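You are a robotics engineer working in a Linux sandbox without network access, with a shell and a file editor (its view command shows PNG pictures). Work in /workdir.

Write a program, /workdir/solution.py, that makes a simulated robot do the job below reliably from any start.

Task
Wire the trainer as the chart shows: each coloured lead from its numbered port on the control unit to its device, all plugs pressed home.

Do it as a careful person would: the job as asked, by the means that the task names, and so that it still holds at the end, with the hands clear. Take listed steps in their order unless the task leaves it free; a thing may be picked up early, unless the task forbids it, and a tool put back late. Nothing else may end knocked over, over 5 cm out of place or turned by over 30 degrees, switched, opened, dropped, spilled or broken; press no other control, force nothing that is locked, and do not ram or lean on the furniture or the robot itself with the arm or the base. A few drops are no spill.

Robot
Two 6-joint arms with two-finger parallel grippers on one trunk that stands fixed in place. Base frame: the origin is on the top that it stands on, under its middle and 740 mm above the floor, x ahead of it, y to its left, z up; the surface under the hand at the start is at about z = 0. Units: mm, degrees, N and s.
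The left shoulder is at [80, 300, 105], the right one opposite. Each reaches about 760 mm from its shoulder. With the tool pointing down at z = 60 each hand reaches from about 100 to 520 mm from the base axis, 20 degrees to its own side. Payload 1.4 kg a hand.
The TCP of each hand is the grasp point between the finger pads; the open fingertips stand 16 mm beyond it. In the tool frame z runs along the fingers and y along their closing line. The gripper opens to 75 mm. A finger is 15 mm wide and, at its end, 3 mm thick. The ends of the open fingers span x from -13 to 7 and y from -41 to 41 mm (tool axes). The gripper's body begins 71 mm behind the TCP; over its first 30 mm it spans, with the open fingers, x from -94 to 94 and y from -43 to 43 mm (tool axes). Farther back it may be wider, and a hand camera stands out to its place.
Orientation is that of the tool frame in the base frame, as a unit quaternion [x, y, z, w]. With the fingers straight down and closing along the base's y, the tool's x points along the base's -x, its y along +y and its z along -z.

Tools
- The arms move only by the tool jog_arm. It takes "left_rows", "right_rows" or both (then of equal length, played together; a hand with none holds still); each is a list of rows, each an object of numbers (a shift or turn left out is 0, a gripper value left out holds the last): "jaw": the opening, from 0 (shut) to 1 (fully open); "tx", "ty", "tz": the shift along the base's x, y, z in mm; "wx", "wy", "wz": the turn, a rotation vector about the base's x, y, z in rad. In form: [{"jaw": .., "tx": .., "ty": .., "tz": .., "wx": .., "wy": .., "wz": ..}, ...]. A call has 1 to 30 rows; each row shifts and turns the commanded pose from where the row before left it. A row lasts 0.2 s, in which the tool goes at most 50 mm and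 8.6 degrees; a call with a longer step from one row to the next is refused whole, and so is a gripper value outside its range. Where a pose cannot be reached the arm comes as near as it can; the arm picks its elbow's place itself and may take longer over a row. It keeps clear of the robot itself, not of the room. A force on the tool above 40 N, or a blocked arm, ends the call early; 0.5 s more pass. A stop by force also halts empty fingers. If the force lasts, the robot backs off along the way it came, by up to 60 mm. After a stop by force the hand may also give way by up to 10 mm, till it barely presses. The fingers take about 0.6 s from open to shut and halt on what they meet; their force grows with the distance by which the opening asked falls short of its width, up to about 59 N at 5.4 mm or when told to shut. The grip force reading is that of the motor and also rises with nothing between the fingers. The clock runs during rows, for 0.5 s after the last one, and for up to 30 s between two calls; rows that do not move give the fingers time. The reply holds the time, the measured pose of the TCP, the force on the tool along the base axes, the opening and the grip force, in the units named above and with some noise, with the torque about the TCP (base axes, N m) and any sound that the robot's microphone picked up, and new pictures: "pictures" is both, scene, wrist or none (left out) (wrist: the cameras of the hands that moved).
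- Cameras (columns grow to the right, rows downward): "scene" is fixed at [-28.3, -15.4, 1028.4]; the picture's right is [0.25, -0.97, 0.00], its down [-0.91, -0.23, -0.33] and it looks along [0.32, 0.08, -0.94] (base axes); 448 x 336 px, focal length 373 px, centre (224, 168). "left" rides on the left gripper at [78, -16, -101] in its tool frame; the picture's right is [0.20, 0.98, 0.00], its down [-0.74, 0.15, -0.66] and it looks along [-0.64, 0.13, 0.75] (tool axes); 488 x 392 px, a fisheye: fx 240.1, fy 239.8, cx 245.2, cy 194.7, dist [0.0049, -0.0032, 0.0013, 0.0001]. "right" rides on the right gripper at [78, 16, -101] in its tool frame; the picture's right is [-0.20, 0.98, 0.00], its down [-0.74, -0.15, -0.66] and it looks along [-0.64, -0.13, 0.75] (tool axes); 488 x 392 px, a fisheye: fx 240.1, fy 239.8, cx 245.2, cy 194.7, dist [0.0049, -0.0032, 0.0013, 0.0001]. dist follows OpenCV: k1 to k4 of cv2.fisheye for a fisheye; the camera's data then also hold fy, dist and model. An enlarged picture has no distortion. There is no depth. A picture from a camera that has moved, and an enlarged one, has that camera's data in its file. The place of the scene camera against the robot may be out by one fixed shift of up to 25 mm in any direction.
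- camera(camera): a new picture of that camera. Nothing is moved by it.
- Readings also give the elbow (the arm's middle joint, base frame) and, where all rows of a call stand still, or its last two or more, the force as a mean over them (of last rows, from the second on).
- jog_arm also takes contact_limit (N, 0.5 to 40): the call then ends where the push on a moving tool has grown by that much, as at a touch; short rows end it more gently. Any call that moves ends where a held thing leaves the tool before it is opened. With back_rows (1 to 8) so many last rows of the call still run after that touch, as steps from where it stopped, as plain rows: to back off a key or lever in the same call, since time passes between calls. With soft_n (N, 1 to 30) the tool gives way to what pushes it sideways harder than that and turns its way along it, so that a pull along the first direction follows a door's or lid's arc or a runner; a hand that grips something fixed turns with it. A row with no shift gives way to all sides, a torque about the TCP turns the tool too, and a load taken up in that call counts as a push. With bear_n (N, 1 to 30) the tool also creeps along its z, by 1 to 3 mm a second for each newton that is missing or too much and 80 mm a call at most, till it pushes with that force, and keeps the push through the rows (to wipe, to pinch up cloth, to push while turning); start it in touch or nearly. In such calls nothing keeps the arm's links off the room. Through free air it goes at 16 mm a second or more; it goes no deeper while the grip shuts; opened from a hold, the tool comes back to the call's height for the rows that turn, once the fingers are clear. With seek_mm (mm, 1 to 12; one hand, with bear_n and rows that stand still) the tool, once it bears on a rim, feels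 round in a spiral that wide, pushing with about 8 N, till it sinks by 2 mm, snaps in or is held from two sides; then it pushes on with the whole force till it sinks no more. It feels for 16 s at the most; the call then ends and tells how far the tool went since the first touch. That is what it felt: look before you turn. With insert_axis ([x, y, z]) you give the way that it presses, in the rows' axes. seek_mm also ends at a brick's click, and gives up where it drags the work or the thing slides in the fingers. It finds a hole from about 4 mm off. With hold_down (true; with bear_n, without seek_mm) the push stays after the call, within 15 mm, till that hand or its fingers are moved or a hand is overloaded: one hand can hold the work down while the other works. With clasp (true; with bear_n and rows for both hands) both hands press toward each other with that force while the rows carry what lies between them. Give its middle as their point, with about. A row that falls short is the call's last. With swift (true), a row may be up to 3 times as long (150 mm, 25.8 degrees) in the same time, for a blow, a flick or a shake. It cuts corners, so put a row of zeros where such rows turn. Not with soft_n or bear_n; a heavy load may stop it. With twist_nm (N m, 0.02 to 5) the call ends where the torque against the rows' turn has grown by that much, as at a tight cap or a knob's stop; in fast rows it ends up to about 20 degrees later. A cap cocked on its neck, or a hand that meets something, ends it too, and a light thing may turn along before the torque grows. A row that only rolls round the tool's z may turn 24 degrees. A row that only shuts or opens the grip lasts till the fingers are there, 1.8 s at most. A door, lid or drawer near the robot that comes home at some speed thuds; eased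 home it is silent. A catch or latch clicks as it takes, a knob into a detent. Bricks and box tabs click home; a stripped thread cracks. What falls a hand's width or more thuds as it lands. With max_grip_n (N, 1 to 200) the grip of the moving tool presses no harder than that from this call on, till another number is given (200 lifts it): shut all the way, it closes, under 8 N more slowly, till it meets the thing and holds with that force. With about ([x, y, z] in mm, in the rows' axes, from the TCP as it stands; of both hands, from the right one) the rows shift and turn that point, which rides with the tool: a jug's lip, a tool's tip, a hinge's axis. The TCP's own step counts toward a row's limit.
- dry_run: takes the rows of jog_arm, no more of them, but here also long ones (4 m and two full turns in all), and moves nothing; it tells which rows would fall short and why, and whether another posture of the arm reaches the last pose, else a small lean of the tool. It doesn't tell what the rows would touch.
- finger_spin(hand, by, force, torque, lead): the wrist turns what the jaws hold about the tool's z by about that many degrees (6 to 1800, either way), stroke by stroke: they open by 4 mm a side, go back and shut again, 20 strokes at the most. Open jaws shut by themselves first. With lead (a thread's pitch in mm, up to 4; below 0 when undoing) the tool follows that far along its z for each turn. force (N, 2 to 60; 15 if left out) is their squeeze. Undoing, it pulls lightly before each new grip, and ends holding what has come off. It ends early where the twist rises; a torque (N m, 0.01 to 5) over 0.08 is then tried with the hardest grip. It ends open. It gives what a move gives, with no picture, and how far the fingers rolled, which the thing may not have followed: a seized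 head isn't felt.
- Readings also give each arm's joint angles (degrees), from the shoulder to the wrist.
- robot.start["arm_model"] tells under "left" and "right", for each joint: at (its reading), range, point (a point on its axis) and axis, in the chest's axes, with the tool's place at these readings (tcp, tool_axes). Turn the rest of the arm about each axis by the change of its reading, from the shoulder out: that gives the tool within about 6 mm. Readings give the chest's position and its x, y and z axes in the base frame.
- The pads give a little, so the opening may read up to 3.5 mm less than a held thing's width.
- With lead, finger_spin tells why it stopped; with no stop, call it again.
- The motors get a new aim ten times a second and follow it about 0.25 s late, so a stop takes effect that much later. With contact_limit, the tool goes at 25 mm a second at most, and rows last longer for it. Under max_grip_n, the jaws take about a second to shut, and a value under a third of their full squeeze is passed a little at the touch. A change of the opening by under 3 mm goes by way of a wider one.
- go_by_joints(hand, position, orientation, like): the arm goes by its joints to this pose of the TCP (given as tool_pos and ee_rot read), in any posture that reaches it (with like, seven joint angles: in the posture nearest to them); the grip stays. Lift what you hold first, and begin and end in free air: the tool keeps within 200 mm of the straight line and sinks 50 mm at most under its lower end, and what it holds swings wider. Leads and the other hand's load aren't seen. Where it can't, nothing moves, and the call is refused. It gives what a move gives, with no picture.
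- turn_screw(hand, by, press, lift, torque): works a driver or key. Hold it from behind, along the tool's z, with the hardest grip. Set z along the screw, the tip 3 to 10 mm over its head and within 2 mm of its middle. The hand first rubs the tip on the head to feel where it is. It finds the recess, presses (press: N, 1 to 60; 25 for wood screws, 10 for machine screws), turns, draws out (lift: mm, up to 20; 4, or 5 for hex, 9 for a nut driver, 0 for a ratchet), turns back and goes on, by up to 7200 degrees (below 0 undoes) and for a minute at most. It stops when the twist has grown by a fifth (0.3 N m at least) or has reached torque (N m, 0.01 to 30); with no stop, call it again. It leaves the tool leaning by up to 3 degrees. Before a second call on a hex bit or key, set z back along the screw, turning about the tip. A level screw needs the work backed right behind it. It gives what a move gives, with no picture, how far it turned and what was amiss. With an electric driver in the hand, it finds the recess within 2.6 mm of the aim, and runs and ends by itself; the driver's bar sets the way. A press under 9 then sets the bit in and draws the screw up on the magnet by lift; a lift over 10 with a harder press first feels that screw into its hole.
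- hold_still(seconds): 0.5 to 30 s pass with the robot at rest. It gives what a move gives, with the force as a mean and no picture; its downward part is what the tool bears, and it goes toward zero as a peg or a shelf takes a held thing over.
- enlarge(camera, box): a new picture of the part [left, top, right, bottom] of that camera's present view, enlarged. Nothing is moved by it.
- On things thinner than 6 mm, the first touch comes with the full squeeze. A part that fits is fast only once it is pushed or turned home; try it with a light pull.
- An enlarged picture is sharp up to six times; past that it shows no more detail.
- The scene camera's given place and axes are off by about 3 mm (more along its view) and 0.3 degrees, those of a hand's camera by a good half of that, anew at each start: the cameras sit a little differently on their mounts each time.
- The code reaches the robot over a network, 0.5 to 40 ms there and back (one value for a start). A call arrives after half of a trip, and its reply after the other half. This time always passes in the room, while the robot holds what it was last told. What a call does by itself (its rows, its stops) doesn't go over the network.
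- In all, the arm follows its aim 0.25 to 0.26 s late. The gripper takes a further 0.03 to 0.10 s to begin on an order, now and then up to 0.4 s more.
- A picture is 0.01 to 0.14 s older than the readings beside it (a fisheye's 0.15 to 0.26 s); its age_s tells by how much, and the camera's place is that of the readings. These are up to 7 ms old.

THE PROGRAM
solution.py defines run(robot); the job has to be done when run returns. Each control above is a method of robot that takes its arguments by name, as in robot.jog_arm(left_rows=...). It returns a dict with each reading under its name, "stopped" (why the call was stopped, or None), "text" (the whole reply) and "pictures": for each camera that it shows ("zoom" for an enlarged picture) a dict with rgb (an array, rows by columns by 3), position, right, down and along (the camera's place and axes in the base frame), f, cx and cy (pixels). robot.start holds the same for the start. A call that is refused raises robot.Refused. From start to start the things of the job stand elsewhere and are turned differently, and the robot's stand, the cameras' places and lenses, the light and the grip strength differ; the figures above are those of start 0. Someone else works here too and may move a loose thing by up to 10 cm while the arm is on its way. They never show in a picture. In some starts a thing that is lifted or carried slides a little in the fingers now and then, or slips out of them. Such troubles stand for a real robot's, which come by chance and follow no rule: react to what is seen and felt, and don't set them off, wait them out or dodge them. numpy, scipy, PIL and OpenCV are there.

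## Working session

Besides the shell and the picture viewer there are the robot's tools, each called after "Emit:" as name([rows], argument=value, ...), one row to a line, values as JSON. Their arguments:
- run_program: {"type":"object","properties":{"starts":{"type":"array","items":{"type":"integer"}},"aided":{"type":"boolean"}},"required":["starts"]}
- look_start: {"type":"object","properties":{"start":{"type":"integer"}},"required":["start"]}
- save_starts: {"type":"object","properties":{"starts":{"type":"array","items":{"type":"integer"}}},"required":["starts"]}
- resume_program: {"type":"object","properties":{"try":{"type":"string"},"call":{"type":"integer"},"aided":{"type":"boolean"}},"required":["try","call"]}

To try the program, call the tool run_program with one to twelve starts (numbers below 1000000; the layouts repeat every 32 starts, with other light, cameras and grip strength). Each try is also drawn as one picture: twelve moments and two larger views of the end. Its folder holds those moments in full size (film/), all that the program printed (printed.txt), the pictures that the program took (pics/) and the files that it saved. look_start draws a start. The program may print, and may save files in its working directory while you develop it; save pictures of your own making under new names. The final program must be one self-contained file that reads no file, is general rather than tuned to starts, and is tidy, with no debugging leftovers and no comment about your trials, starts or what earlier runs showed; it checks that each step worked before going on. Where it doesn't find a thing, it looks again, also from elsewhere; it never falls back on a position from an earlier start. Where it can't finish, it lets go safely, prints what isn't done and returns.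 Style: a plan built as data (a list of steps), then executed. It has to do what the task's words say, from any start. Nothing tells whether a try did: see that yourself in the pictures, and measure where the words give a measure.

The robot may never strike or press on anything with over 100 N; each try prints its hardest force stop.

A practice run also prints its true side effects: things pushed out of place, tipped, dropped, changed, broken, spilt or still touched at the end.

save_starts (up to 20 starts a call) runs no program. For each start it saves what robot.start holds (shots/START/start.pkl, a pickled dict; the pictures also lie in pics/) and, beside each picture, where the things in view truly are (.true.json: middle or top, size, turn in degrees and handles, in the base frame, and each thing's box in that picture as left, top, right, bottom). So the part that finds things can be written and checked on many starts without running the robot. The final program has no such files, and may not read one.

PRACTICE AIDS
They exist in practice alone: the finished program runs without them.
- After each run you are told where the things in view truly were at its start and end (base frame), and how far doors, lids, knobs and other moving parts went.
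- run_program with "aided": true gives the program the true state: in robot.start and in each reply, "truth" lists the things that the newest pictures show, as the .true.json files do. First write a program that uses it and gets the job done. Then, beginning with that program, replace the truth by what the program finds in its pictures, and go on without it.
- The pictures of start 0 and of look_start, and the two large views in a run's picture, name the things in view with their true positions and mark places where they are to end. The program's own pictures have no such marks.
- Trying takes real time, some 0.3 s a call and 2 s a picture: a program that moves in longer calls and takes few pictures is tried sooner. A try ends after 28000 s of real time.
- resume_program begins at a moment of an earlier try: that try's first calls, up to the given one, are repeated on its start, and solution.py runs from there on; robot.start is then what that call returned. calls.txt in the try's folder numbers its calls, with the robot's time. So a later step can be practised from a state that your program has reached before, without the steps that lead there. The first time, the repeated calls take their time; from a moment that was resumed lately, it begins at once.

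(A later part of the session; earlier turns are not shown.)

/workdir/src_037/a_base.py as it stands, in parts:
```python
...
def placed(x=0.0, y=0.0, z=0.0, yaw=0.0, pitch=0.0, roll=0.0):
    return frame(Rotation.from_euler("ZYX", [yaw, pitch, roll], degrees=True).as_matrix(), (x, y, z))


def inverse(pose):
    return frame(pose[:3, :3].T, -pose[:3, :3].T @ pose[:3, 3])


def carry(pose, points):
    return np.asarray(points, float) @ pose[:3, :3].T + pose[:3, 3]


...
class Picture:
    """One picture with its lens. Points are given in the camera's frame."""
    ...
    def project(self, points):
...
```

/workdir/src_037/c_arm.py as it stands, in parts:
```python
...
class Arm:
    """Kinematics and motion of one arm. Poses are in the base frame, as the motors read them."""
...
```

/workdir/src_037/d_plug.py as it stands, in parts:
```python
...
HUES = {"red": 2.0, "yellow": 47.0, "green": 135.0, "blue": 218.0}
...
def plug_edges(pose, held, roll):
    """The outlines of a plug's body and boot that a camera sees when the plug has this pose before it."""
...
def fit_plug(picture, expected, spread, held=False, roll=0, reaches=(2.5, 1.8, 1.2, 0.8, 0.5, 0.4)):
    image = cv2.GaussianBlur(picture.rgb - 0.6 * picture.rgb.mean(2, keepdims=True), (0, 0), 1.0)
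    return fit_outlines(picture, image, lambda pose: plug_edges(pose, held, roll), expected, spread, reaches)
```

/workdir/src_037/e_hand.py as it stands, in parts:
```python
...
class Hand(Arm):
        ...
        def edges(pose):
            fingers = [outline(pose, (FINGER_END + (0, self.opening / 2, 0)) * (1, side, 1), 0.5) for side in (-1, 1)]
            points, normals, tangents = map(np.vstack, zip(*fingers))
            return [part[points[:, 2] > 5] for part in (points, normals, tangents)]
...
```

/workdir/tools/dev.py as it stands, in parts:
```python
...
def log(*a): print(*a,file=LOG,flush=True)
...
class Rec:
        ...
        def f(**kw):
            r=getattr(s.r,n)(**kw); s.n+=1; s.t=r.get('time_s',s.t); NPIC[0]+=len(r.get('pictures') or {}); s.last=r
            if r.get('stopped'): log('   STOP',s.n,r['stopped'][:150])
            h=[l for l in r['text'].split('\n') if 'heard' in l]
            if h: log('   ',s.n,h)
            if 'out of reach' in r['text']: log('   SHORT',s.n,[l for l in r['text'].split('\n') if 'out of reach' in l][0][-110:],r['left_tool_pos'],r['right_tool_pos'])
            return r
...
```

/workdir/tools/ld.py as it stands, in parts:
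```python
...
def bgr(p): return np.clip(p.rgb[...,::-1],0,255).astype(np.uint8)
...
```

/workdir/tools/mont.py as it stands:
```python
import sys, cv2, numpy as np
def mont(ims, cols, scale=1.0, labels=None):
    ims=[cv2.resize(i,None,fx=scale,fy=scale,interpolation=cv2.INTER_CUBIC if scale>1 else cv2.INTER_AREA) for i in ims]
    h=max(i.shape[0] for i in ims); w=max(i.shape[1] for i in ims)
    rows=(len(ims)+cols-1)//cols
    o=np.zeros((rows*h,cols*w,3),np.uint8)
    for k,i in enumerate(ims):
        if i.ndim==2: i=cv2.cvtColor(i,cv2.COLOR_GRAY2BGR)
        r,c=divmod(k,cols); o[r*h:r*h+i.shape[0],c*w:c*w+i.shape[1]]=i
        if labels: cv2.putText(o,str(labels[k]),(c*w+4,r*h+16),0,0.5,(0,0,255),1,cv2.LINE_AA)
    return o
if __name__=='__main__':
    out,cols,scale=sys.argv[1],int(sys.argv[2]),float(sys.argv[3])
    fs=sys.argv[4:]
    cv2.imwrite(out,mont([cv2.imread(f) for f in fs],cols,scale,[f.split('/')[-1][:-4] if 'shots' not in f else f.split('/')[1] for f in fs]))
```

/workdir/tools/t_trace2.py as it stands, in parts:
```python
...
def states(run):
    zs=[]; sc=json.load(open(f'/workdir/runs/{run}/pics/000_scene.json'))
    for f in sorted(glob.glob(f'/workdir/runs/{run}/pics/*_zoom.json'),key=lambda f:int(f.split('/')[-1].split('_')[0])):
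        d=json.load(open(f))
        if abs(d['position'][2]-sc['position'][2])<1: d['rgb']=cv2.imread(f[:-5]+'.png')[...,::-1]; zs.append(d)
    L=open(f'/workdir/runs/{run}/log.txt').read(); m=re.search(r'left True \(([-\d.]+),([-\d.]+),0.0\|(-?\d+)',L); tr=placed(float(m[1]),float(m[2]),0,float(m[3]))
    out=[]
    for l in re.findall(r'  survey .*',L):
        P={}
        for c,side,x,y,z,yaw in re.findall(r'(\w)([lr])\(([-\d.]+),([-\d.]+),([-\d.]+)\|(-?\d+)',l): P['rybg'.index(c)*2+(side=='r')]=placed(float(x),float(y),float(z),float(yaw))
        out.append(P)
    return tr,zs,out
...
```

```bash
cd /workdir && cat src/h_run.py tools/dev.py tools/sl.sh tools/st.py
```

```text
# ---------------------------------------------------------------- the job

# Poses of the left tool in the base frame: x, y, z, heading and tilt.
REST, PARK = (255, 290, 220, -25, 19), (230, 420, 250, 20, 32)
VIEWPOINTS = [(270, 150, 215, 0, 20), REST, (230, 150, 170, 0, 3), (290, 400, 180, 20, 8), (210, 230, 140, -50, -5)]
TABLE_VIEWS = [(235, 300, 150, 0, -4), (235, 200, 150, 0, -4), (230, 390, 150, 30, -4)]
MOST_PLANS, MOST_PRESSES = 40, 3


class Bench:
    """What is known of the leads, and the steps that change it."""

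    def __init__(self, robot):
        self.robot, self.depths, self.plugs, self.layout, self.overview = robot, {}, {}, None, None
        self.hands = [Worker(robot, side, self.depths) for side in ("left", "right")]
        self.setbacks, self.detours, self.presses = (collections.Counter() for _ in range(3))

    def find_trainer(self):
        for hand in self.hands:
            for viewpoint in TABLE_VIEWS:
                hand.view_from(viewpoint)
                if hand.centre_camera():
                    break
            for viewpoint in VIEWPOINTS:
                hand.view_from(viewpoint)
                if hand.find_trainer():
                    break
            else:
                raise Trouble(f"the {hand.side} camera does not find the trainer")
            hand.view_from(REST)

    def unplugged(self, colour):
        return [end for end, (its, socket) in enumerate(ENDS) if its == colour and socket not in self.depths]

    def sight_plugs(self, hands, colour, found):
        """Adds the loose plugs of one colour that these hands see to `found`, each with how well it is seen."""
        sightings = [(rating - apart(pose, hand.camera()) / 2500, pose, hand) for hand in hands for rating, pose
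                     in lying_plugs(hand.pictures[0], hand.camera(), colour, span=(260, 520)) if pose[0, 3] < -14]
        known = [self.plugs[end] for end in self.unplugged(colour) if end in self.plugs]
        for rating, pose, hand in sorted(sightings, key=lambda sighting: -sighting[0]):
            if rating < 0.3 or sum(share > 0.8 for _, share in found) >= len(self.unplugged(colour)):
                break
            if any(apart(pose, other) < 14 and share > 0.8 for other, share in found):
                continue
            same = [old for old in known if apart(old, pose) < 4 and abs(old[:3, 0] @ pose[:3, 0]) > 0.96]
            pose, share = (same[0], 0.85) if same and rating > 0.65 else hand.make_out(hand.close_up(pose), colour, pose)
            twins = [other for other in found if apart(pose, other[0]) < 14]
            if share > max([0.45] + [its for _, its in twins]) and pose[0, 3] < -12 and pose[2, 3] < 27:
                found[:] = [other for other in found if apart(pose, other[0]) >= 14] + [(pose, share)]

    def survey(self):
        """Finds the loose plugs and the cables, from more viewpoints while a plug is missing."""
        found = {colour: [] for colour in HUES}
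        for viewpoint in [REST] + [other for other in VIEWPOINTS if other != REST]:
            missing = [colour for colour in HUES if sum(share > 0.65 for _, share in found[colour]) < len(self.unplugged(colour))]
            if not missing:
                break
            for hand in self.hands:
                hand.view_from(viewpoint)
            hands = [hand for hand in self.hands if hand.look()]
            for colour in missing:
                self.sight_plugs(hands, colour, found[colour])
        self.park()
        before, self.plugs = self.plugs, {}
        for colour in HUES:
            ends = self.unplugged(colour)
            poses = [pose for pose, _ in sorted(found[colour], key=lambda entry: -entry[1])[:len(ends)]]
            self.plugs.update(zip(ends, sorted(poses, key=lambda pose: -pose[1, 3])))
        for end, side, along in list(self.setbacks):
            if end not in self.plugs or end not in before or apart(before[end], self.plugs[end]) > 30:
                del self.setbacks[end, side, along]
        self.overview = self.overview or Overview(self.robot, self.hands[0].trainer, self.plugs)
        self.layout = self.overview.layout([self.plugs.get(end, in_socket(socket)) for end, (_, socket) in enumerate(ENDS)],
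                                           np.isin(np.arange(len(ENDS)), list(self.plugs)))

    def park(self, but=None):
        for hand in self.hands:
            if hand is not but:
                hand.view_from(PARK)

    def nearest_hand(self, y):
        return min(self.hands, key=lambda hand: abs(carry(hand.trainer, (0, y, 0))[1] - hand.pivots[0, 1]))

    def inspect(self):
        """Measures from above how deep each plug sits that was plugged in, and forgets those that have come out."""
        seen = dict.fromkeys(self.depths, -np.inf)
        for aside, y in itertools.product((0, 30), (228, 0, -228)):
            group = [(colour, socket) for colour, socket in ENDS
                     if abs(SOCKET_Y[socket] - y) < 100 and seen.get(socket, HOME_DEPTH) < SEATED_DEPTH]
            if group:
                hand = self.nearest_hand(y)
                self.park(but=hand)
                hand.go(tool_pose(-35 - aside, y + aside, 140, 0, 10), stride=35.0)
                hand.look()
                seen.update({socket: max(seen[socket], hand.depth_in(socket, colour)) for colour, socket in group})
        self.depths.clear()
        self.depths.update({socket: depth for socket, depth in seen.items() if depth > -5})
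        for hand in self.hands:
            hand.sounds.clear()

    def make_plan(self):
        pressing = [Step("press home", self.nearest_hand(SOCKET_Y[socket]), end, WORK_HOLD, HOME_PLACES[end], self.layout)
                    for end, (_, socket) in enumerate(ENDS)
                    if self.depths.get(socket, HOME_DEPTH) < SEATED_DEPTH and self.presses[socket] < MOST_PRESSES]
        return pressing + Planner(self.hands, self.layout, self.setbacks, self.detours).plan()

    def press_again(self, step):
        hand, socket = step.hand, ENDS[step.end][1]
        plug = in_socket(socket, self.depths[socket])
        self.presses[socket] += 1
        hand.move(raised(plug @ grip(step.hold), HOVER), stride=35.0)
        hand.look()
        hand.grasp(plug, step.hold, rolled=True)
        try:
            hand.see_held()
            self.depths[socket] = hand.press_home(socket)
        finally:
            if hand.held is not None:
                hand.let_go()

    def move_plug(self, step):
        hand, (colour, socket) = step.hand, ENDS[step.end]
        plug, in_the_way = hand.get_over(colour, self.plugs[step.end], step.hold)
        if in_the_way and self.setbacks[step.end, hand.side, step.hold.along] < 4:
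            for other in self.hands:
                self.setbacks[step.end, other.side, step.hold.along] += 2
            raise Trouble(f"another lead lies in the way of the {colour} plug")
        hand.grasp(upright(plug), step.hold, on_edge(plug))
        try:
            hand.lift()
            if step.action == "lay down":
                self.detours[step.end] += 1
                hand.lay(placed(*step.target[:2], BODY_HALF, step.target[2]))
            else:
                hand.start_pin(socket)
                self.depths[socket] = hand.press_home(socket)
                self.detours.clear()
        except Trouble:
            if hand.held is not None:
                hand.put_back(upright(plug))
            raise

    def as_foreseen(self, done, coming):
        """Whether the table looks as the plan expected after one step, so that the coming one still suits it."""
        ahead = np.array([self.layout.places[coming.end], coming.target])[:1 + (coming.action == "lay down")]
        return ((self.layout.loose == done.outcome.loose).all() and coming.hold == WORK_HOLD
                and (self.layout.links == done.outcome.links).all()
                and (abs(self.layout.places - done.outcome.places) < (20, 20, 20)).all()
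                and coming.hand.can_take(*ahead[0].round()) and hindered(self.layout, coming.end, ahead).max() < 0.15)

    def execute(self, plan):
        """Carries out a plan's steps in turn, till one fails or the leads lie otherwise than it expected."""
        actions = {"plug in": self.move_plug, "lay down": self.move_plug, "press home": self.press_again}
        for step, coming in itertools.zip_longest(plan, plan[1:]):
            try:
                actions[step.action](step)
            except Trouble as trouble:
                print(f"Trying anew: {trouble}.")
                self.setbacks[step.end, step.hand.side, step.hold.along] += 1
                coming = None
            step.hand.view_from(REST)
            if (any("pop" in hand.sounds for hand in self.hands) or len(self.depths) == len(ENDS)
                    or self.depths.get(ENDS[step.end][1], HOME_DEPTH) < SEATED_DEPTH):
                self.inspect()
            self.survey()
            if coming is None or not self.as_foreseen(step, coming):
                return

    def undone(self):
        return [f"{colour} lead in socket {socket}" for colour, socket in ENDS if self.depths.get(socket, 0) < SEATED_DEPTH]


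def run(robot):
    bench = Bench(robot)
    try:
        bench.find_trainer()
        bench.survey()
        for _ in range(MOST_PLANS):
            plan = bench.make_plan()
            if not plan:
                break
            bench.execute(plan)
    except (Trouble, robot.Refused) as trouble:
        print(f"Stopped: {trouble}")
        for hand in bench.hands:
            if hand.held is not None:
                hand.let_go()
    bench.park()
    print("Not done: " + ", ".join(bench.undone()) if bench.undone() else "All leads are wired as the chart shows.")

# ---- development wrapper
import pickle, time, traceback
np.set_printoptions(precision=1,suppress=True,linewidth=200)
DEG=np.array([1,1,1,57.3,57.3,57.3])
LOG=open('log.txt','w'); T0=time.time(); NPIC=[0]
def log(*a): print(*a,file=LOG,flush=True)
def ypr(W): return Rotation.from_matrix(W[:3,:3]).as_euler('ZYX',degrees=True)
def ps(W): return None if W is None else f"({W[0,3]:.1f},{W[1,3]:.1f},{W[2,3]:.1f}|{yaw_of(W):.0f}"+(f" p{ypr(W)[1]:.0f} r{ypr(W)[2]:.0f})" if 5<abs(ypr(W)[1:]).max()<120 else ")")
class Rec:
    def __init__(s,r): s.r=r; s.start=r.start; s.Refused=r.Refused; s.n=0; s.t=0; s.last=r.start
    def __getattr__(s,n):
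        def f(**kw):
            r=getattr(s.r,n)(**kw); s.n+=1; s.t=r.get('time_s',s.t); NPIC[0]+=len(r.get('pictures') or {}); s.last=r
            if r.get('stopped'): log('   STOP',s.n,r['stopped'][:150])
            h=[l for l in r['text'].split('\n') if 'heard' in l]
            if h: log('   ',s.n,h)
            if 'out of reach' in r['text']: log('   SHORT',s.n,[l for l in r['text'].split('\n') if 'out of reach' in l][0][-110:],r['left_tool_pos'],r['right_tool_pos'])
            return r
        return f
SHOTS=[]; TILES=[]; CROPS=[]; STATES=[]
def flatten(o,pics,xs,ys):
    y,x=np.meshgrid(ys,xs); g=np.stack([x,y,0*x+2],-1); out=np.zeros(x.shape+(3,),np.float32)
    for p in pics:
        px=o.pixels(g,p); m=p.shows(px); out[m]=p.sample(p.rgb,px)[m]
    return out.clip(0,255).astype(np.uint8)[...,::-1].copy()
def grid(ims,n,f):
    rows=ims+[0*ims[0]]*(-len(ims)%n); cv2.imwrite(f,np.vstack([np.hstack(rows[k:k+n]) for k in range(0,len(rows),n)]))
def snap(o,label):
    im=flatten(o,TILES[:3],np.arange(60,-380,-1.5),np.arange(420,-420,-1.5)); cv2.putText(im,label,(4,14),0,0.45,(0,0,255),1,cv2.LINE_AA); SHOTS.append(im); TILES.clear()
    grid(SHOTS,3,'steps.png')
def _top(o,picture,x,y,a,b,ta,tb):
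    im=flatten(o,[picture],x+np.arange(20,-20,-.5),y+np.arange(20,-20,-.5)); im[39:41,39:41]=255
    cv2.putText(im,f'{len(SHOTS)}{CHART[a if ta>tb else b][0][0]} {abs(ta-tb):.1f}',(1,10),0,0.4,(0,0,0),1,cv2.LINE_AA); CROPS.append(im); grid(CROPS,20,'crossings.png')
_fp=fit_plug
def fit_plug(*a,**k):
    r=_fp(*a,**k); fit_plug.share=r[1]; return r
_ff=fit_face
def fit_face(*a,**k):
    r=_ff(*a,**k); fit_face.last=f'F{r[2]}/{r[3]:.2f}'; return r
def wrap(cls,name,after):
    f=getattr(cls,name)
    def g(self,*a,**k):
        r=f(self,*a,**k); after(self,r,*a,**k); return r
    setattr(cls,name,g)
wrap(Worker,'see_held',lambda s,W:log('    held',s.robot.n,'tip',carry(W,TIP),'ypr',ypr(W),'in hand',s.held[:3,3],f'{ypr(placed(0,0,0,0,145)@s.held)[1]:.1f} sh {fit_plug.share:.2f} w {s.opening}',fit_face.last))
wrap(Worker,'make_out',lambda s,W,p,c,g:log('    out',s.robot.n,s.side[0],c,ps(g),'->',ps(W[0]),f'{W[1]:.2f}'))
wrap(Worker,'set_jaws',lambda s,r,o:s.trainer is None or log('    jaws',s.robot.n,o,s.opening,ps(s.tool())))
wrap(Worker,'depth_in',lambda s,r,so,c:log('    depth',s.robot.n,s.side[0],so,c,f'{r:.1f}',fit_face.last))
wrap(Worker,'others_in_the_way',lambda s,r,*a:r and log('    IN THE WAY',s.robot.n))
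wrap(Hand,'look',lambda s,r,*a,**k:r or log('    LOOK FAILED',s.robot.n,s.side,fit_face.last,ps(s.tool())))
wrap(Hand,'centre_camera',lambda s,r:log('  centre',s.robot.n,s.side,r,s.mount[:3,3]))
wrap(Hand,'find_trainer',lambda s,r:log('  trainer',s.robot.n,s.side,r,ps(s.trainer),fit_face.last))
def show(p): return f"{p.hand.side[0].upper()}:{ENDS[p.end][0][0]}"+(ENDS[p.end][1][:2] if p.action!='lay down' else f"{'lr'[p.end%2]}({p.target[0]:.0f},{p.target[1]:.0f},{p.target[2]:.0f})")+('!' if p.action=='press home' else '')+('' if p.hold==WORK_HOLD else str(tuple(p.hold)))
LAST=['start']
def _surveyed(b,r):
    h=b.hands[0]
    log('  survey',h.robot.n,' '.join(f"{ENDS[e][0][0]}{'lr'[e%2]}{ps(p)}" for e,p in b.plugs.items()),'| in',' '.join(f'{e}:{d:.1f}' for e,d in b.depths.items()))
    log('  layers',' '.join(f'{CHART[a][0][0]}<{CHART[c][0][0]}:{b.layout.links[a,c]}' for a,c in np.argwhere(b.layout.under)))
    STATES.append(dict(layout=tuple(b.layout),trainers=[(h.trainer,h.errors) for h in b.hands],setbacks=b.setbacks.copy(),detours=b.detours.copy())); pickle.dump(STATES,open('states.pkl','wb'))
    snap(b.overview,f'{len(SHOTS)} {LAST[0]}')
wrap(Bench,'survey',_surveyed)
wrap(Overview,'enlarge',lambda s,r,*a:TILES.append(r))
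wrap(Bench,'make_plan',lambda b,r:log('PLAN',' '.join(map(show,r))))
def _logged(name):
    f=getattr(Bench,name)
    def g(b,step):
        r=step.hand.robot; LAST[0]=show(step); log('STEP',len(SHOTS),show(step),'call',r.n,'pic',NPIC[0],f't {r.t:.0f} real {time.time()-T0:.0f}')
        try: f(b,step)
        except Trouble as t: log('  TROUBLE',r.n,t); LAST[0]+=' FAIL'; raise
    setattr(Bench,name,g)
_logged('move_plug'); _logged('press_again')
_gr=Worker.grasp
def _grasp(s,plug,hold,rolled): log('    grasp',s.robot.n,'pic',NPIC[0],ps(plug@grip(hold))); _gr(s,plug,hold,rolled)
Worker.grasp=_grasp
_ex=Bench.execute
def _execute(b,plan):
    if len(SHOTS)>26: raise Trouble('dev limit')
    _ex(b,plan)
Bench.execute=_execute
_run=run
def run(robot):
    r=Rec(robot)
    try: _run(r)
    except Exception: log(traceback.format_exc()); print(traceback.format_exc()[-100:])
    log('END calls',r.n,'t',r.t,'pics',NPIC[0],f'real {time.time()-T0:.0f}'); print('steps',len(SHOTS)-1,'pics',NPIC[0])
#!/bin/bash
# short log: sl.sh RUNDIR
grep -v '^    out\|^    jaws\|^    held\|^    grasp\|^  survey\|^  layers\|^  trainer\|centre\|snap\|^PLAN\|^    depth' /workdir/runs/$1/log.txt | sed 's/ call / c/; s/ t [0-9]* real.*//' | cut -c1-170 | awk '/^STEP/{printf "%s%s %s %s p%s",(NR>1?" | ":""),$2,$3,$4,$6;next}{printf "\n%s\n",$0}' | grep -v '^$'
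grep '^    depth' /workdir/runs/$1/log.txt | awk '{printf "%s:%s ",$4,$6}' | cut -c1-300; echo
import sys,cv2,numpy as np
im=cv2.imread(f'/workdir/runs/{sys.argv[1]}/steps.png'); H,W=294,560
ks=[int(k) for k in sys.argv[2:]] or range(im.shape[0]//H*3)
t=[im[k//3*H:k//3*H+H,k%3*W:k%3*W+W][:265,20:540].copy() for k in ks]
for a,k in zip(t,ks): a[:16,:200]=im[k//3*H:k//3*H+16,k%3*W:k%3*W+200]
t=[a for a in t if a.any()]; t+=[0*t[0]]*(-len(t)%4)
o=np.vstack([np.hstack(t[k:k+4]) for k in range(0,len(t),4)])
cv2.imwrite('/workdir/view/a.png',cv2.resize(o,None,fx=.85,fy=.85,interpolation=cv2.INTER_AREA))
```

```bash
cd /workdir && cat tools/pm.py; nproc; bash tools/sl.sh 037_start1; grep -n "STEP" runs/037_start1/log.txt | head -30
```

```text
import sys,glob,cv2
from mont import mont
run,cols,scale=sys.argv[1],int(sys.argv[2]),float(sys.argv[3])
fs=[]
for n in sys.argv[4:]:
    r,n=n.split(':') if ':' in n else (run,n)
    fs+=[sorted(glob.glob(f'/workdir/runs/{r}/pics/*.png'),key=lambda f:int(f.split('/')[-1].split('_')[0]))[int(n)+2]]
cv2.imwrite('/workdir/view/a.png',mont([cv2.imread(f) for f in fs],cols,scale,[f.split('/')[-1][:-4] for f in fs]))
2
1 R:rr(-140,-210,0) c41 p31 | 2 L:br(-175,210,0) c86 p53 | 3 L:gCO c128 p74 | 4 R:rr(-70,-150,0) c186 p106 | 5 R:r1 c225 p126 | 6 R:g4 c291 p162 | 7 R:yl(-70,0,0) c345 p191 | 8 L:yBE c389 p213 | 9 L:y2 c504 p278 | 10 R:rMO c585 p325 | 11 L:br(-70,120,0) c640 p354
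    IN THE WAY 645
  TROUBLE 645 another lead lies in the way of the blue plug
 | 12 L:br(-70,120,0)(-42, 35, pc659 | 13 L:bl(-105,210,0) c700 p387 | 14 R:br(-105,-90,0) c739 p407 | 15 R:b3 c786 p430 | 16 R:bVA c843 p460
END calls 956 t 1029.7 pics 526 real 1522
BEAM:9.9 COLOUR:9.9 1:10.4 2:9.6 4:10.2 BEAM:10.1 COLOUR:10.1 1:10.4 2:9.7 3:10.3 4:10.0 MOTOR:10.2 VALVE:10.3 

16:STEP 1 R:rr(-140,-210,0) call 41 pic 31 t 46 real 117
28:STEP 2 L:br(-175,210,0) call 86 pic 53 t 111 real 223
37:STEP 3 L:gCO call 128 pic 74 t 173 real 291
54:STEP 4 R:rr(-70,-150,0) call 186 pic 106 t 231 real 385
64:STEP 5 R:r1 call 225 pic 126 t 276 real 450
82:STEP 6 R:g4 call 291 pic 162 t 352 real 565
95:STEP 7 R:yl(-70,0,0) call 345 pic 191 t 414 real 642
105:STEP 8 L:yBE call 389 pic 213 t 459 real 703
132:STEP 9 L:y2 call 504 pic 278 t 575 real 901
154:STEP 10 R:rMO call 585 pic 325 t 664 real 1032
168:STEP 11 L:br(-70,120,0) call 640 pic 354 t 717 real 1111
175:STEP 12 L:br(-70,120,0)(-42, 35, 0) call 659 pic 368 t 736 real 1135
185:STEP 13 L:bl(-105,210,0) call 700 pic 387 t 780 real 1197
194:STEP 14 R:br(-105,-90,0) call 739 pic 407 t 818 real 1246
204:STEP 15 R:b3 call 786 pic 430 t 866 real 1308
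218:STEP 16 R:bVA call 843 pic 460 t 922 real 1384
```

```bash
cd /workdir && sed -n 105,153p runs/037_start1/log.txt | cut -c1-200; ls runs/037_start1/pics/*.png | sort -t/ -k4 -n | awk -F/ '{print NR-3, $4}' | sed -n 216,262p | tr '\n' ' '
```

```text
STEP 8 L:yBE call 389 pic 213 t 459 real 703
    out 394 l yellow (-69.9,-1.9,6.3|5) -> (-71.1,-2.9,8.1|5) 0.97
    grasp 394 pic 217 (-83.5,-4.1,22.0|-175)
    jaws 399 0 13.9 (-85.3,-1.6,17.4|-175)
    held 404 tip [-74.    0.8  34.4] ypr [6.4 2.4 1. ] in hand [-6.1 -0.3 14.4] -0.2 sh 0.46 w 13.9 F285/0.82
    held 414 tip [-27.6 281.   33.7] ypr [-0.5  0.1  0. ] in hand [-6.2 -0.3 14.5] -0.3 sh 0.44 w 13.9 F46/0.82
    held 419 tip [  1.3 278.7  31.8] ypr [-0.5 -0.9  0.3] in hand [-9.2  0.  18.4] -1.4 sh 0.48 w 13.9 F42/0.88
    held 424 tip [ -1.5 278.9  33.4] ypr [-0.2  0.   0.1] in hand [-9.4 -0.  18.8] -1.4 sh 0.45 w 13.9 F46/0.90
    held 429 tip [  4.1 278.3  35.3] ypr [-0.9 -0.1 -0.6] in hand [-8.8 -0.3 18. ] -1.2 sh 0.49 w 13.9 F46/0.92
    held 434 tip [ -1.5 279.   33.7] ypr [-0.4  0.2 -0.5] in hand [-8.9 -0.3 18.1] -1.1 sh 0.44 w 13.9 F42/0.89
    held 439 tip [  3.6 278.6  33.6] ypr [-1.1 -0.   0.1] in hand [-8.2 -0.7 17.2] -1.1 sh 0.43 w 13.9 F37/0.97
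    held 444 tip [ -1.9 278.6  33.6] ypr [-1.2  0.2  0. ] in hand [-8.8 -0.8 17.8] -1.0 sh 0.35 w 13.9 F34/0.92
    held 449 tip [  4.6 279.2  35.1] ypr [-0.1 -0.2 -0.9] in hand [-8.8 -0.8 17.9] -0.9 sh 0.44 w 13.9 F35/1.00
    held 454 tip [ -1.5 279.5  33.1] ypr [-0.1 -0.3  0.4] in hand [-9.  -0.8 18.1] -1.0 sh 0.40 w 13.9 F31/0.97
    held 459 tip [  3.6 278.8  35.8] ypr [-0.2 -0.1 -0.7] in hand [-8.6 -0.9 17.7] -1.0 sh 0.44 w 13.9 F35/0.90
    held 464 tip [ -1.3 279.4  34.1] ypr [-0.4 -0.2 -0.1] in hand [-8.9 -0.8 18. ] -1.0 sh 0.51 w 13.9 F31/0.97
    held 469 tip [  3.5 277.7  33.5] ypr [-0.5  0.3  0.4] in hand [-7.9 -1.1 16.8] -0.8 sh 0.34 w 13.9 F36/0.90
    held 474 tip [  0.4 281.4  33.6] ypr [ 0.8 -0.2 -0.6] in hand [-8.5 -0.9 17.5] -0.9 sh 0.49 w 13.9 F27/0.82
    held 479 tip [  1.7 279.5  34.9] ypr [-0.5  0.2 -0.2] in hand [-7.  -1.4 15.7] -0.8 sh 0.41 w 13.9 F34/0.97
    480 ['heard: snap']
    held 483 tip [ 12.8 278.   33.5] ypr [-0.7 -0.7 -1. ] in hand [-8.6 -1.  17.8] -0.4 sh 0.43 w 13.9 F33/0.94
    jaws 485 28.0 27.9 (-29.5,278.2,42.7|-177)
    out 496 r yellow (-182.0,-36.0,7.5|-90) -> (-183.6,-40.6,10.5|-90 p5 r6) 0.96
    out 497 l blue (-162.0,201.0,7.5|-30) -> (-162.5,200.6,6.6|-22) 0.91
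  survey 504 rr(-79.6,-123.7,5.9|-36) yr(-183.6,-40.6,10.5|-90 p5 r6) bl(-106.3,304.9,6.6|6) br(-162.5,200.6,6.6|-22) | in COLOUR:9.6 1:9.6 4:9.6 BEAM:9.6
  layers r<y:0 r<g:-1 b<y:1
PLAN L:y2 L:br(-70,120,0)(-42, 35, 0) R:rMO L:bl(-70,210,0) R:br(-70,-120,0) R:b3 R:bVA
STEP 9 L:y2 call 504 pic 278 t 575 real 901
    out 508 l yellow (-183.6,-40.6,10.5|-90 p5 r6) -> (-183.6,-38.8,10.3|-89 p7 r3) 0.98
    grasp 508 pic 281 (-183.7,-27.7,25.4|91)
    jaws 513 0 14.1 (-184.6,-25.1,22.0|91)
    held 518 tip [-186.3  -38.6   33.8] ypr [-90.6   9.6  -0.2] in hand [-8.  -0.7 16.9] 1.4 sh 0.41 w 13.9 F265/0.95
    held 526 tip [-27.1  26.8  33.4] ypr [-1.4  0.2  0. ] in hand [-8.7 -1.  18. ] 1.3 sh 0.36 w 13.9 F222/0.84
    held 531 tip [-4.1 23.1 32.9] ypr [-0.7  0.1  0. ] in hand [-8.7 -1.1 18.1] 1.3 sh 0.41 w 13.9 F215/0.83
    held 536 tip [ 3.3 20.7 33.7] ypr [-0.6  0.  -0.1] in hand [-8.7 -1.2 18.1] 1.3 sh 0.48 w 13.9 F225/0.85
    held 541 tip [-2.6 22.9 32.4] ypr [-0.3  0.1  0.2] in hand [-8.3 -1.3 17.5] 1.4 sh 0.41 w 13.9 F214/0.85
    held 546 tip [ 1.5 23.5 33. ] ypr [-0.8  0.2  0.3] in hand [-8.3 -1.4 17.6] 1.4 sh 0.40 w 13.9 F212/0.85
    547 ['heard: snap']
    held 550 tip [10.4 20.4 33.9] ypr [-1.  -0.6 -1.1] in hand [-8.4 -1.4 17.7] 1.4 sh 0.49 w 13.9 F203/0.85
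    jaws 552 28.0 27.9 (-34.4,24.3,36.8|-176)
    depth 560 l BEAM yellow 9.9 F225/0.84
    depth 561 l COLOUR green 9.9 F225/0.84
    depth 567 r 1 red 10.4 F321/0.83
    depth 568 r 2 yellow 9.6 F321/0.83
    depth 569 r 4 green 10.2 F321/0.83
    out 578 l blue (-151.0,184.0,7.5|-40) -> (-152.1,183.8,7.0|-30) 0.87
  survey 585 rr(-79.6,-123.7,5.9|-36) bl(-106.3,304.9,6.6|6) br(-152.1,183.8,7.0|-30) | in COLOUR:9.9 1:10.4 4:10.2 BEAM:9.9 2:9.6
  layers r<y:-1 r<g:-1 b<y:1
PLAN R:rMO L:br(-70,120,0) L:bl(-175,180,0) R:bVA R:b3
213 424_zoom.png 214 426_left.png 215 427_zoom.png 216 428_zoom.png 217 429_zoom.png 218 438_left.png 219 439_zoom.png 220 440_zoom.png 221 448_left.png 222 449_zoom.png 223 450_zoom.png 224 453_left.png 225 454_zoom.png 226 455_zoom.png 227 458_left.png 228 459_zoom.png 229 460_zoom.png 230 464_left.png 231 465_zoom.png 232 466_zoom.png 233 469_left.png 234 470_zoom.png 235 471_zoom.png 236 474_left.png 237 475_zoom.png 238 476_zoom.png 239 479_left.png 240 480_zoom.png 241 481_zoom.png 242 484_left.png 243 485_zoom.png 244 486_zoom.png 245 490_left.png 246 491_zoom.png 247 492_zoom.png 248 495_left.png 249 496_zoom.png 250 497_zoom.png 251 500_left.png 252 501_zoom.png 253 502_zoom.png 254 505_left.png 255 506_zoom.png 256 507_zoom.png 257 510_left.png 258 511_zoom.png 259 512_zoom.png 
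```

```bash
cd /workdir/tools && python3 pm.py 037_start1 4 0.8 219 222 225 228 231 249 295 298 && ls ../runs/037_start1/pics/ | head; cat ../runs/037_start1/pics/439_zoom.json | head -c 600
```

```text
000_left.json
000_left.png
000_right.json
000_right.png
000_scene.json
000_scene.png
003_left.json
003_left.png
004_zoom.json
004_zoom.png
{"position": [215.1, -81.4, 94.7], "right": [-0.2396, 0.967, -0.0859], "down": [0.3036, 0.1587, 0.9395], "along": [0.9222, 0.199, -0.3317], "f": 1351.0, "cx": 250.8, "cy": 348.1, "age_s": 0.246}
```

View /workdir/view/a.png

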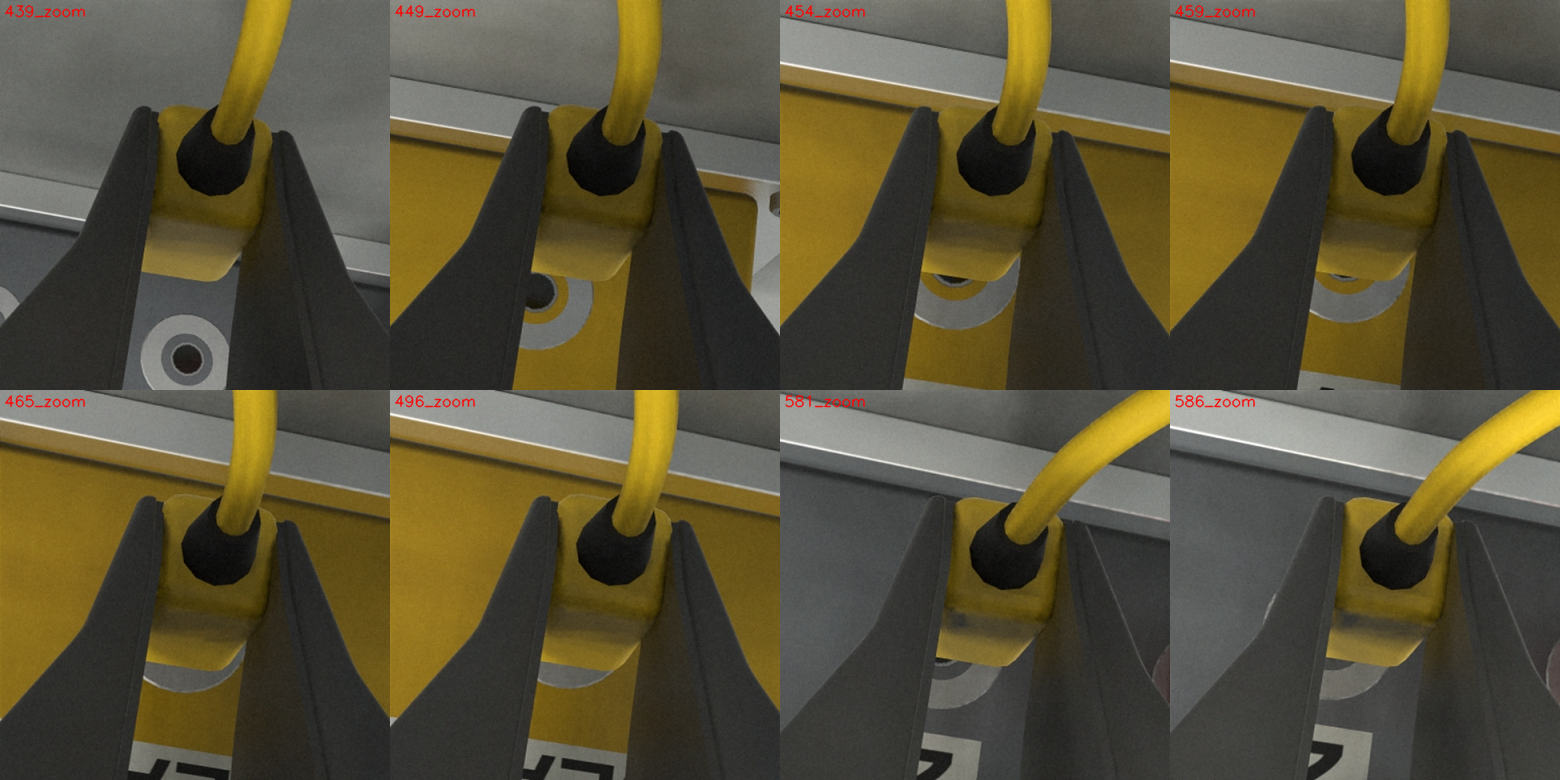

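```bash
cd /workdir && grep -n "held\|centre\|STEP" runs/037_start1/log.txt | sed -n '1,22p' | cut -c1-150; ls tools; cat tools/build.py; cat tools/mont.py
```

```text
1:  centre 4 left True [ 77.5 -16.7 -99.1]
3:  centre 14 right True [ 79.6  14.1 -99.8]
16:STEP 1 R:rr(-140,-210,0) call 41 pic 31 t 46 real 117
20:    held 55 tip [-106.9   -0.5   38. ] ypr [21.8  0.8 -0.2] in hand [-3.6  0.  16.9] -0.4 sh 0.85 w 13.9 F356/0.76
28:STEP 2 L:br(-175,210,0) call 86 pic 53 t 111 real 223
32:    held 101 tip [-100.9  226.9   39.2] ypr [6.4 0.1 0.7] in hand [-4.9 -0.2 16.2] -0.5 sh 0.83 w 13.9 F322/0.96
37:STEP 3 L:gCO call 128 pic 74 t 173 real 291
41:    held 142 tip [-35.8  12.6  31.2] ypr [-18.3   1.4   0.2] in hand [-3.4 -0.1 17.5] 0.2 sh 0.85 w 13.8 F336/0.90
42:    held 151 tip [-25.  172.7  36.5] ypr [-0.1 -0.4 -0.5] in hand [-3.2 -0.2 17.2] 0.1 sh 0.87 w 13.8 F406/0.86
43:    held 156 tip [ -3.5 174.9  33.6] ypr [-0.3  0.2 -0.2] in hand [-3.2 -0.2 17.1] 0.2 sh 0.87 w 13.8 F367/0.87
44:    held 161 tip [  2.7 175.2  33.9] ypr [-0.1  0.1  0.3] in hand [-3.4 -0.1 17.5] 0.2 sh 0.87 w 13.8 F354/0.86
46:    held 165 tip [  9.7 175.1  34.1] ypr [ 0.2 -0.8 -0.5] in hand [-3.3 -0.1 17.4] 0.2 sh 0.87 w 13.8 F335/0.84
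54:STEP 4 R:rr(-70,-150,0) call 186 pic 106 t 231 real 385
58:    held 198 tip [-132.7 -199.8   35.4] ypr [-48.6   0.8  -0.2] in hand [-3.8  0.1 18.1] 0.1 sh 0.89 w 13.8 F149/0.87
64:STEP 5 R:r1 call 225 pic 126 t 276 real 450
68:    held 238 tip [-196.1  166.4   37.7] ypr [80.1  0.3 -0.8] in hand [-3.1  0.  18.5] -0.1 sh 0.85 w 13.8 F172/0.82
69:    held 247 tip [-28.2  67.   32.5] ypr [ 0.3  0.2 -0.5] in hand [-3.3  0.  18.9] -0.2 sh 0.84 w 13.8 F400/0.77
70:    held 252 tip [-0.9 70.5 36.3] ypr [ 0.3 -0.   0.5] in hand [-3.   0.1 18.5] -0.1 sh 0.84 w 13.8 F365/0.77
71:    held 257 tip [ 0.2 71.2 37.6] ypr [ 0.  -0.3  0.3] in hand [-3.   0.1 18.4] -0.0 sh 0.87 w 13.8 F376/0.79
72:    held 262 tip [-1.9 68.2 33.1] ypr [0.1 0.1 0.1] in hand [-3.   0.1 18.5] -0.1 sh 0.87 w 13.8 F362/0.77
73:    held 267 tip [ 2.2 69.1 33.9] ypr [ 0.4  0.4 -0.2] in hand [-2.9  0.2 18.3] -0.0 sh 0.87 w 13.8 F320/0.76
75:    held 271 tip [ 9.5 69.2 34.1] ypr [ 0.1 -0.1  0.7] in hand [-2.9  0.2 18.3] -0.0 sh 0.90 w 13.8 F302/0.79
__pycache__
ba0.py
ba1.py
build.py
cam.py
core.py
dev.py
dev_scene.py
kin.py
lay.py
ld.py
mont.py
pm.py
rec.py
sl.sh
st.py
t_all.py
t_b.py
t_det.py
t_dq.py
t_drag.py
t_draw.py
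t_dry.py
t_f.py
t_h.py
t_lock.py
t_p.py
t_plan.py
t_pose.py
t_r.py
t_scene.py
t_side.py
t_tail.py
t_trace.py
t_trace2.py
x.py
x_common.py
x_fing.py
import glob,sys
src=''.join(open(f).read() for f in sorted(glob.glob('/workdir/src/*.py')))
open('/workdir/tools/core.py','w').write(src)
if sys.argv[1:]==['tools/dev.py']: src=src.replace('                lower, upper, sign =','                _top(self,picture,x,y,a,b,tint_a,tint_b)\n                lower, upper, sign =')
if len(sys.argv)>1: open('/workdir/solution.py','w').write(src+(open(sys.argv[1]).read() if sys.argv[1]!='final' else ''))
import sys, cv2, numpy as np
def mont(ims, cols, scale=1.0, labels=None):
    ims=[cv2.resize(i,None,fx=scale,fy=scale,interpolation=cv2.INTER_CUBIC if scale>1 else cv2.INTER_AREA) for i in ims]
    h=max(i.shape[0] for i in ims); w=max(i.shape[1] for i in ims)
    rows=(len(ims)+cols-1)//cols
    o=np.zeros((rows*h,cols*w,3),np.uint8)
    for k,i in enumerate(ims):
        if i.ndim==2: i=cv2.cvtColor(i,cv2.COLOR_GRAY2BGR)
        r,c=divmod(k,cols); o[r*h:r*h+i.shape[0],c*w:c*w+i.shape[1]]=i
        if labels: cv2.putText(o,str(labels[k]),(c*w+4,r*h+16),0,0.5,(0,0,255),1,cv2.LINE_AA)
    return o
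if __name__=='__main__':
    out,cols,scale=sys.argv[1],int(sys.argv[2]),float(sys.argv[3])
    fs=sys.argv[4:]
    cv2.imwrite(out,mont([cv2.imread(f) for f in fs],cols,scale,[f.split('/')[-1][:-4] if 'shots' not in f else f.split('/')[1] for f in fs]))
```

```bash
cd /workdir && sed -n '1,8p;400,408p' runs/037_start1/calls.txt | cut -c1-160; wc -l runs/037_start1/calls.txt; ls runs | tr '\n' ' '; cat tools/t_h.py | head -40; cat tools/ld.py; du -sh runs; df -h /workdir | tail -1
```

```text
1 1.4 s jog_arm
2 3.4 s jog_arm
3 4.1 s jog_arm
4 4.2 s enlarge
5 6.2 s jog_arm
6 6.9 s jog_arm
7 14.5 s jog_arm
8 14.7 s enlarge
400 473.2 s jog_arm
401 474.9 s jog_arm
402 475.7 s jog_arm
403 475.8 s enlarge
404 475.8 s enlarge
405 477.8 s jog_arm
406 479.1 s jog_arm
407 480.9 s jog_arm
408 482.4 s jog_arm
956 runs/037_start1/calls.txt
011_start1 011_start15 011_start18 011_start27 011_start6 011_start9 013_start0 023_start0 025_start0 026_start0 026_start2 027_start0 027_start14 027_start2 027_start5 027_start8 027_start9 028_start0 028_start1 028_start2 028_start3 029_start3 030_start3 031_start0 031_start3 031_start4 031_start5 032_start0 032_start3 033_start0 033_start2 033_start6 033_start8 034_start0 034_start2 034_start6 034_start8 035_start1 035_start12 035_start19 035_start24 035_start30 035_start5 037_start0 037_start1 037_start19 037_start5 from ld import *
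def load(f,balance=None):
    d=json.load(open(f+'.json')); d['rgb']=cv2.imread(f+'.png')[...,::-1]; return Picture(d,balance)
class R: start=pickle.load(open('/workdir/shots/2/start.pkl','rb'))
a=Hand(R,'left')
w=load('/workdir/runs/026_start2/pics/110_left'); p=load('/workdir/runs/026_start2/pics/111_zoom',w.balance)
print(step_between(w.reading,p.reading), p.centre,p.focal)
ims=[]
for x,z in [(-7.3,16.7),(-6,18),(-8,15),(-5,16)]:
    H=placed(x,0,z,0,-145); P,sh=fit_plug(p,inverse(a.mount)@H,[3,1.5,3,1.5,6,1.5],True)
    G=a.mount@P; print(G[:3,3],turn_vector(H[:3,:3].T@G[:3,:3])*57.3,sh)
    im=cv2.resize(bgr(p),None,fx=2,fy=2,interpolation=cv2.INTER_CUBIC)
    for Q,c in ((inverse(a.mount)@H,(0,0,255)),(P,(255,255,0))):
        for x in p.project(carry(Q,plug_edges(Q,True)[0])): cv2.circle(im,tuple((x*2*16-8).astype(int)),24,c,-1,cv2.LINE_AA,4)
    ims.append(flip(im)[250:850,250:800])
cv2.imwrite('/workdir/view/a.png',mont(ims[:3],3,1))
import sys,pickle,glob,json,time
sys.path.insert(0,'/workdir/tools')
from core import *
from mont import mont
np.set_printoptions(precision=2,suppress=True,linewidth=200)
DEG=np.array([1,1,1,57.3,57.3,57.3])
def pic(d):
    p=Picture.__new__(Picture); p.__dict__.update(d); return p
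def bgr(p): return np.clip(p.rgb[...,::-1],0,255).astype(np.uint8)
def flip(im): return im[::-1,::-1].copy()
4.1G	runs
/dev/vda        252G  5.7G   76G   8% /
```

```bash
cd /workdir && cat > tools/hd.py <<'E'
# dataset of in-hand zooms
from ld import *
import re
def load(f,balance=None):
    d=json.load(open(f+'.json')); d['rgb']=cv2.imread(f+'.png')[...,::-1]; return Picture(d,balance)
class R: start=pickle.load(open('/workdir/shots/2/start.pkl','rb'))
ARM={s:Arm(R,s) for s in ('left','right')}
def sequences(run):
    d=f'/workdir/runs/{run}/'
    calls=[l.split()[-1] for l in open(d+'calls.txt')]
    fs=sorted(glob.glob(d+'pics/*.png'),key=lambda f:int(f.split('/')[-1].split('_')[0]))
    zooms=[i for i,f in enumerate(fs) if 'zoom' in f]; nz=np.cumsum([c=='enlarge' for c in calls])
    mounts={}; seqs=[]
    for l in open(d+'log.txt'):
        if l.startswith('  centre'):
            side=l.split()[2]; m=ARM[side].mount.copy(); m[:3,3]=[float(v) for v in l.split('[')[1].split(']')[0].split()]; mounts[side]=m
        if l.startswith('STEP'):
            k=l.split()[2]; side={'L':'left','R':'right'}[k[0]]; col={c[0]:c for c in HUES}[k[2]]
            cur=dict(run=run,step=l.split()[1],name=k,side=side,colour=col,mount=mounts[side],shots=[]); seqs.append(cur)
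        if l.startswith('    held'):
            n=int(l.split()[1])
            while calls[n-2]=='enlarge': n-=1
            i=zooms[nz[n-1]-1]
            t=[float(v) for v in l.split('in hand [')[1].split(']')[0].split()]
            cur['shots'].append(dict(zoom=fs[i][:-4],whole=fs[i-1][:-4],t=np.array(t),pitch=float(l.split(']')[-1].split()[0]),w=float(l.split(' w ')[1].split()[0])))
    return [s for s in seqs if s['shots']]
def picture(sh): return load(sh['zoom'],load(sh['whole']).balance)
def logged(sh): return placed(*sh['t'],0,-145+sh['pitch'])
def overlay(p,poses,edges,z=2):
    im=cv2.resize(bgr(p),None,fx=z,fy=z,interpolation=cv2.INTER_CUBIC)
    for Q,c in zip(poses,[(0,0,255),(255,255,0),(0,255,0)]):
        for x in p.project(carry(Q,edges(Q)[0])): cv2.circle(im,tuple((x*z*16-8).astype(int)),24,c,-1,cv2.LINE_AA,4)
    return im
if __name__=='__main__':
    runs=[r.split('/')[-2] for r in sorted(glob.glob('/workdir/runs/03[2-9]*/log.txt')+glob.glob('/workdir/runs/0[4-9]*/log.txt'))]
    S=[s for r in runs for s in sequences(r)]
    pickle.dump(S,open('/workdir/tools/held.pkl','wb')); print(len(S),sum(len(s['shots']) for s in S))
    for s in S:
        t=np.array([h['t'] for h in s['shots']])
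        if len(t)>2 and (np.ptp(t,axis=0).max()>1.5 or abs(t[:,1]).max()>0.7): print(s['run'],s['step'],s['name'],len(t),np.ptp(t,axis=0),t[-1],s['shots'][0]['w'])
E
cd tools && python3 hd.py
```

```text
239 817
033_start6 8 L:gCO 5 [0.4 0.5 2. ] [ 0.1 -0.1 18.2] 13.6
033_start6 18 L:yBE 10 [0.6 0.3 2.1] [-3.5 -0.2 17.7] 13.6
034_start2 19 R:bVA 11 [5.2 0.6 4.1] [-0.5  0.3 20. ] 19.0
037_start0 20 L:r1 5 [2.3 0.7 3.1] [-11.8  -1.3  26.2] 13.7
037_start1 8 L:yBE 16 [3.3 1.4 4.4] [-8.6 -1.  17.8] 13.9
037_start1 9 L:y2 7 [0.7 0.7 1.2] [-8.4 -1.4 17.7] 13.9
```

```bash
cd /workdir/tools && cat > t_hv.py <<'E'
from hd import *
S=pickle.load(open('held.pkl','rb'))
ims=[];lab=[]
for a in sys.argv[1:]:
    run,step,k=a.split(':'); s=[s for s in S if s['run']==run and s['step']==step][0]; sh=s['shots'][int(k)]
    p=picture(sh); Q=inverse(s['mount'])@logged(sh)
    Q2,share=fit_plug(p,Q,[3,1,3,1.5,6,1.5],True,0,(0.9,0.7,0.5,0.4)); print(a,sh['t'],(s['mount']@Q2)[:3,3],share)
    im=overlay(p,[Q2],lambda q:plug_edges(q,True,0)); c=(2*p.project(Q2[:3,3])).astype(int)
    ims.append(im[max(0,c[1]-280):,c[0]-250:][:520,:500]); lab.append(a)
cv2.imwrite('/workdir/view/a.png',mont(ims,4,0.8,lab))
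E
python3 t_hv.py 037_start1:8:0 037_start1:8:2 037_start1:8:15 037_start1:9:0 037_start1:9:6 037_start0:20:0 037_start0:20:4 037_start1:3:2
```

```text
037_start1:8:0 [-6.1 -0.3 14.4] [-7.6  -0.25 16.14] 0.6901408450704225
037_start1:8:2 [-9.2  0.  18.4] [-9.16  0.08 18.14] 0.7428571428571429
037_start1:8:15 [-8.6 -1.  17.8] [-8.99 -0.07 18.15] 0.75
037_start1:9:0 [-8.  -0.7 16.9] [-8.07 -0.55 16.91] 0.7794117647058824
037_start1:9:6 [-8.4 -1.4 17.7] [-9.85 -1.78 19.31] 0.5147058823529411
037_start0:20:0 [-11.   -0.6  23.7] [-12.13  -0.63  25.04] 0.6619718309859155
037_start0:20:4 [-11.8  -1.3  26.2] [-12.22  -0.8   26.74] 0.8676470588235294
037_start1:3:2 [-3.2 -0.2 17.1] [-3.17 -0.03 16.96] 0.8591549295774648
```

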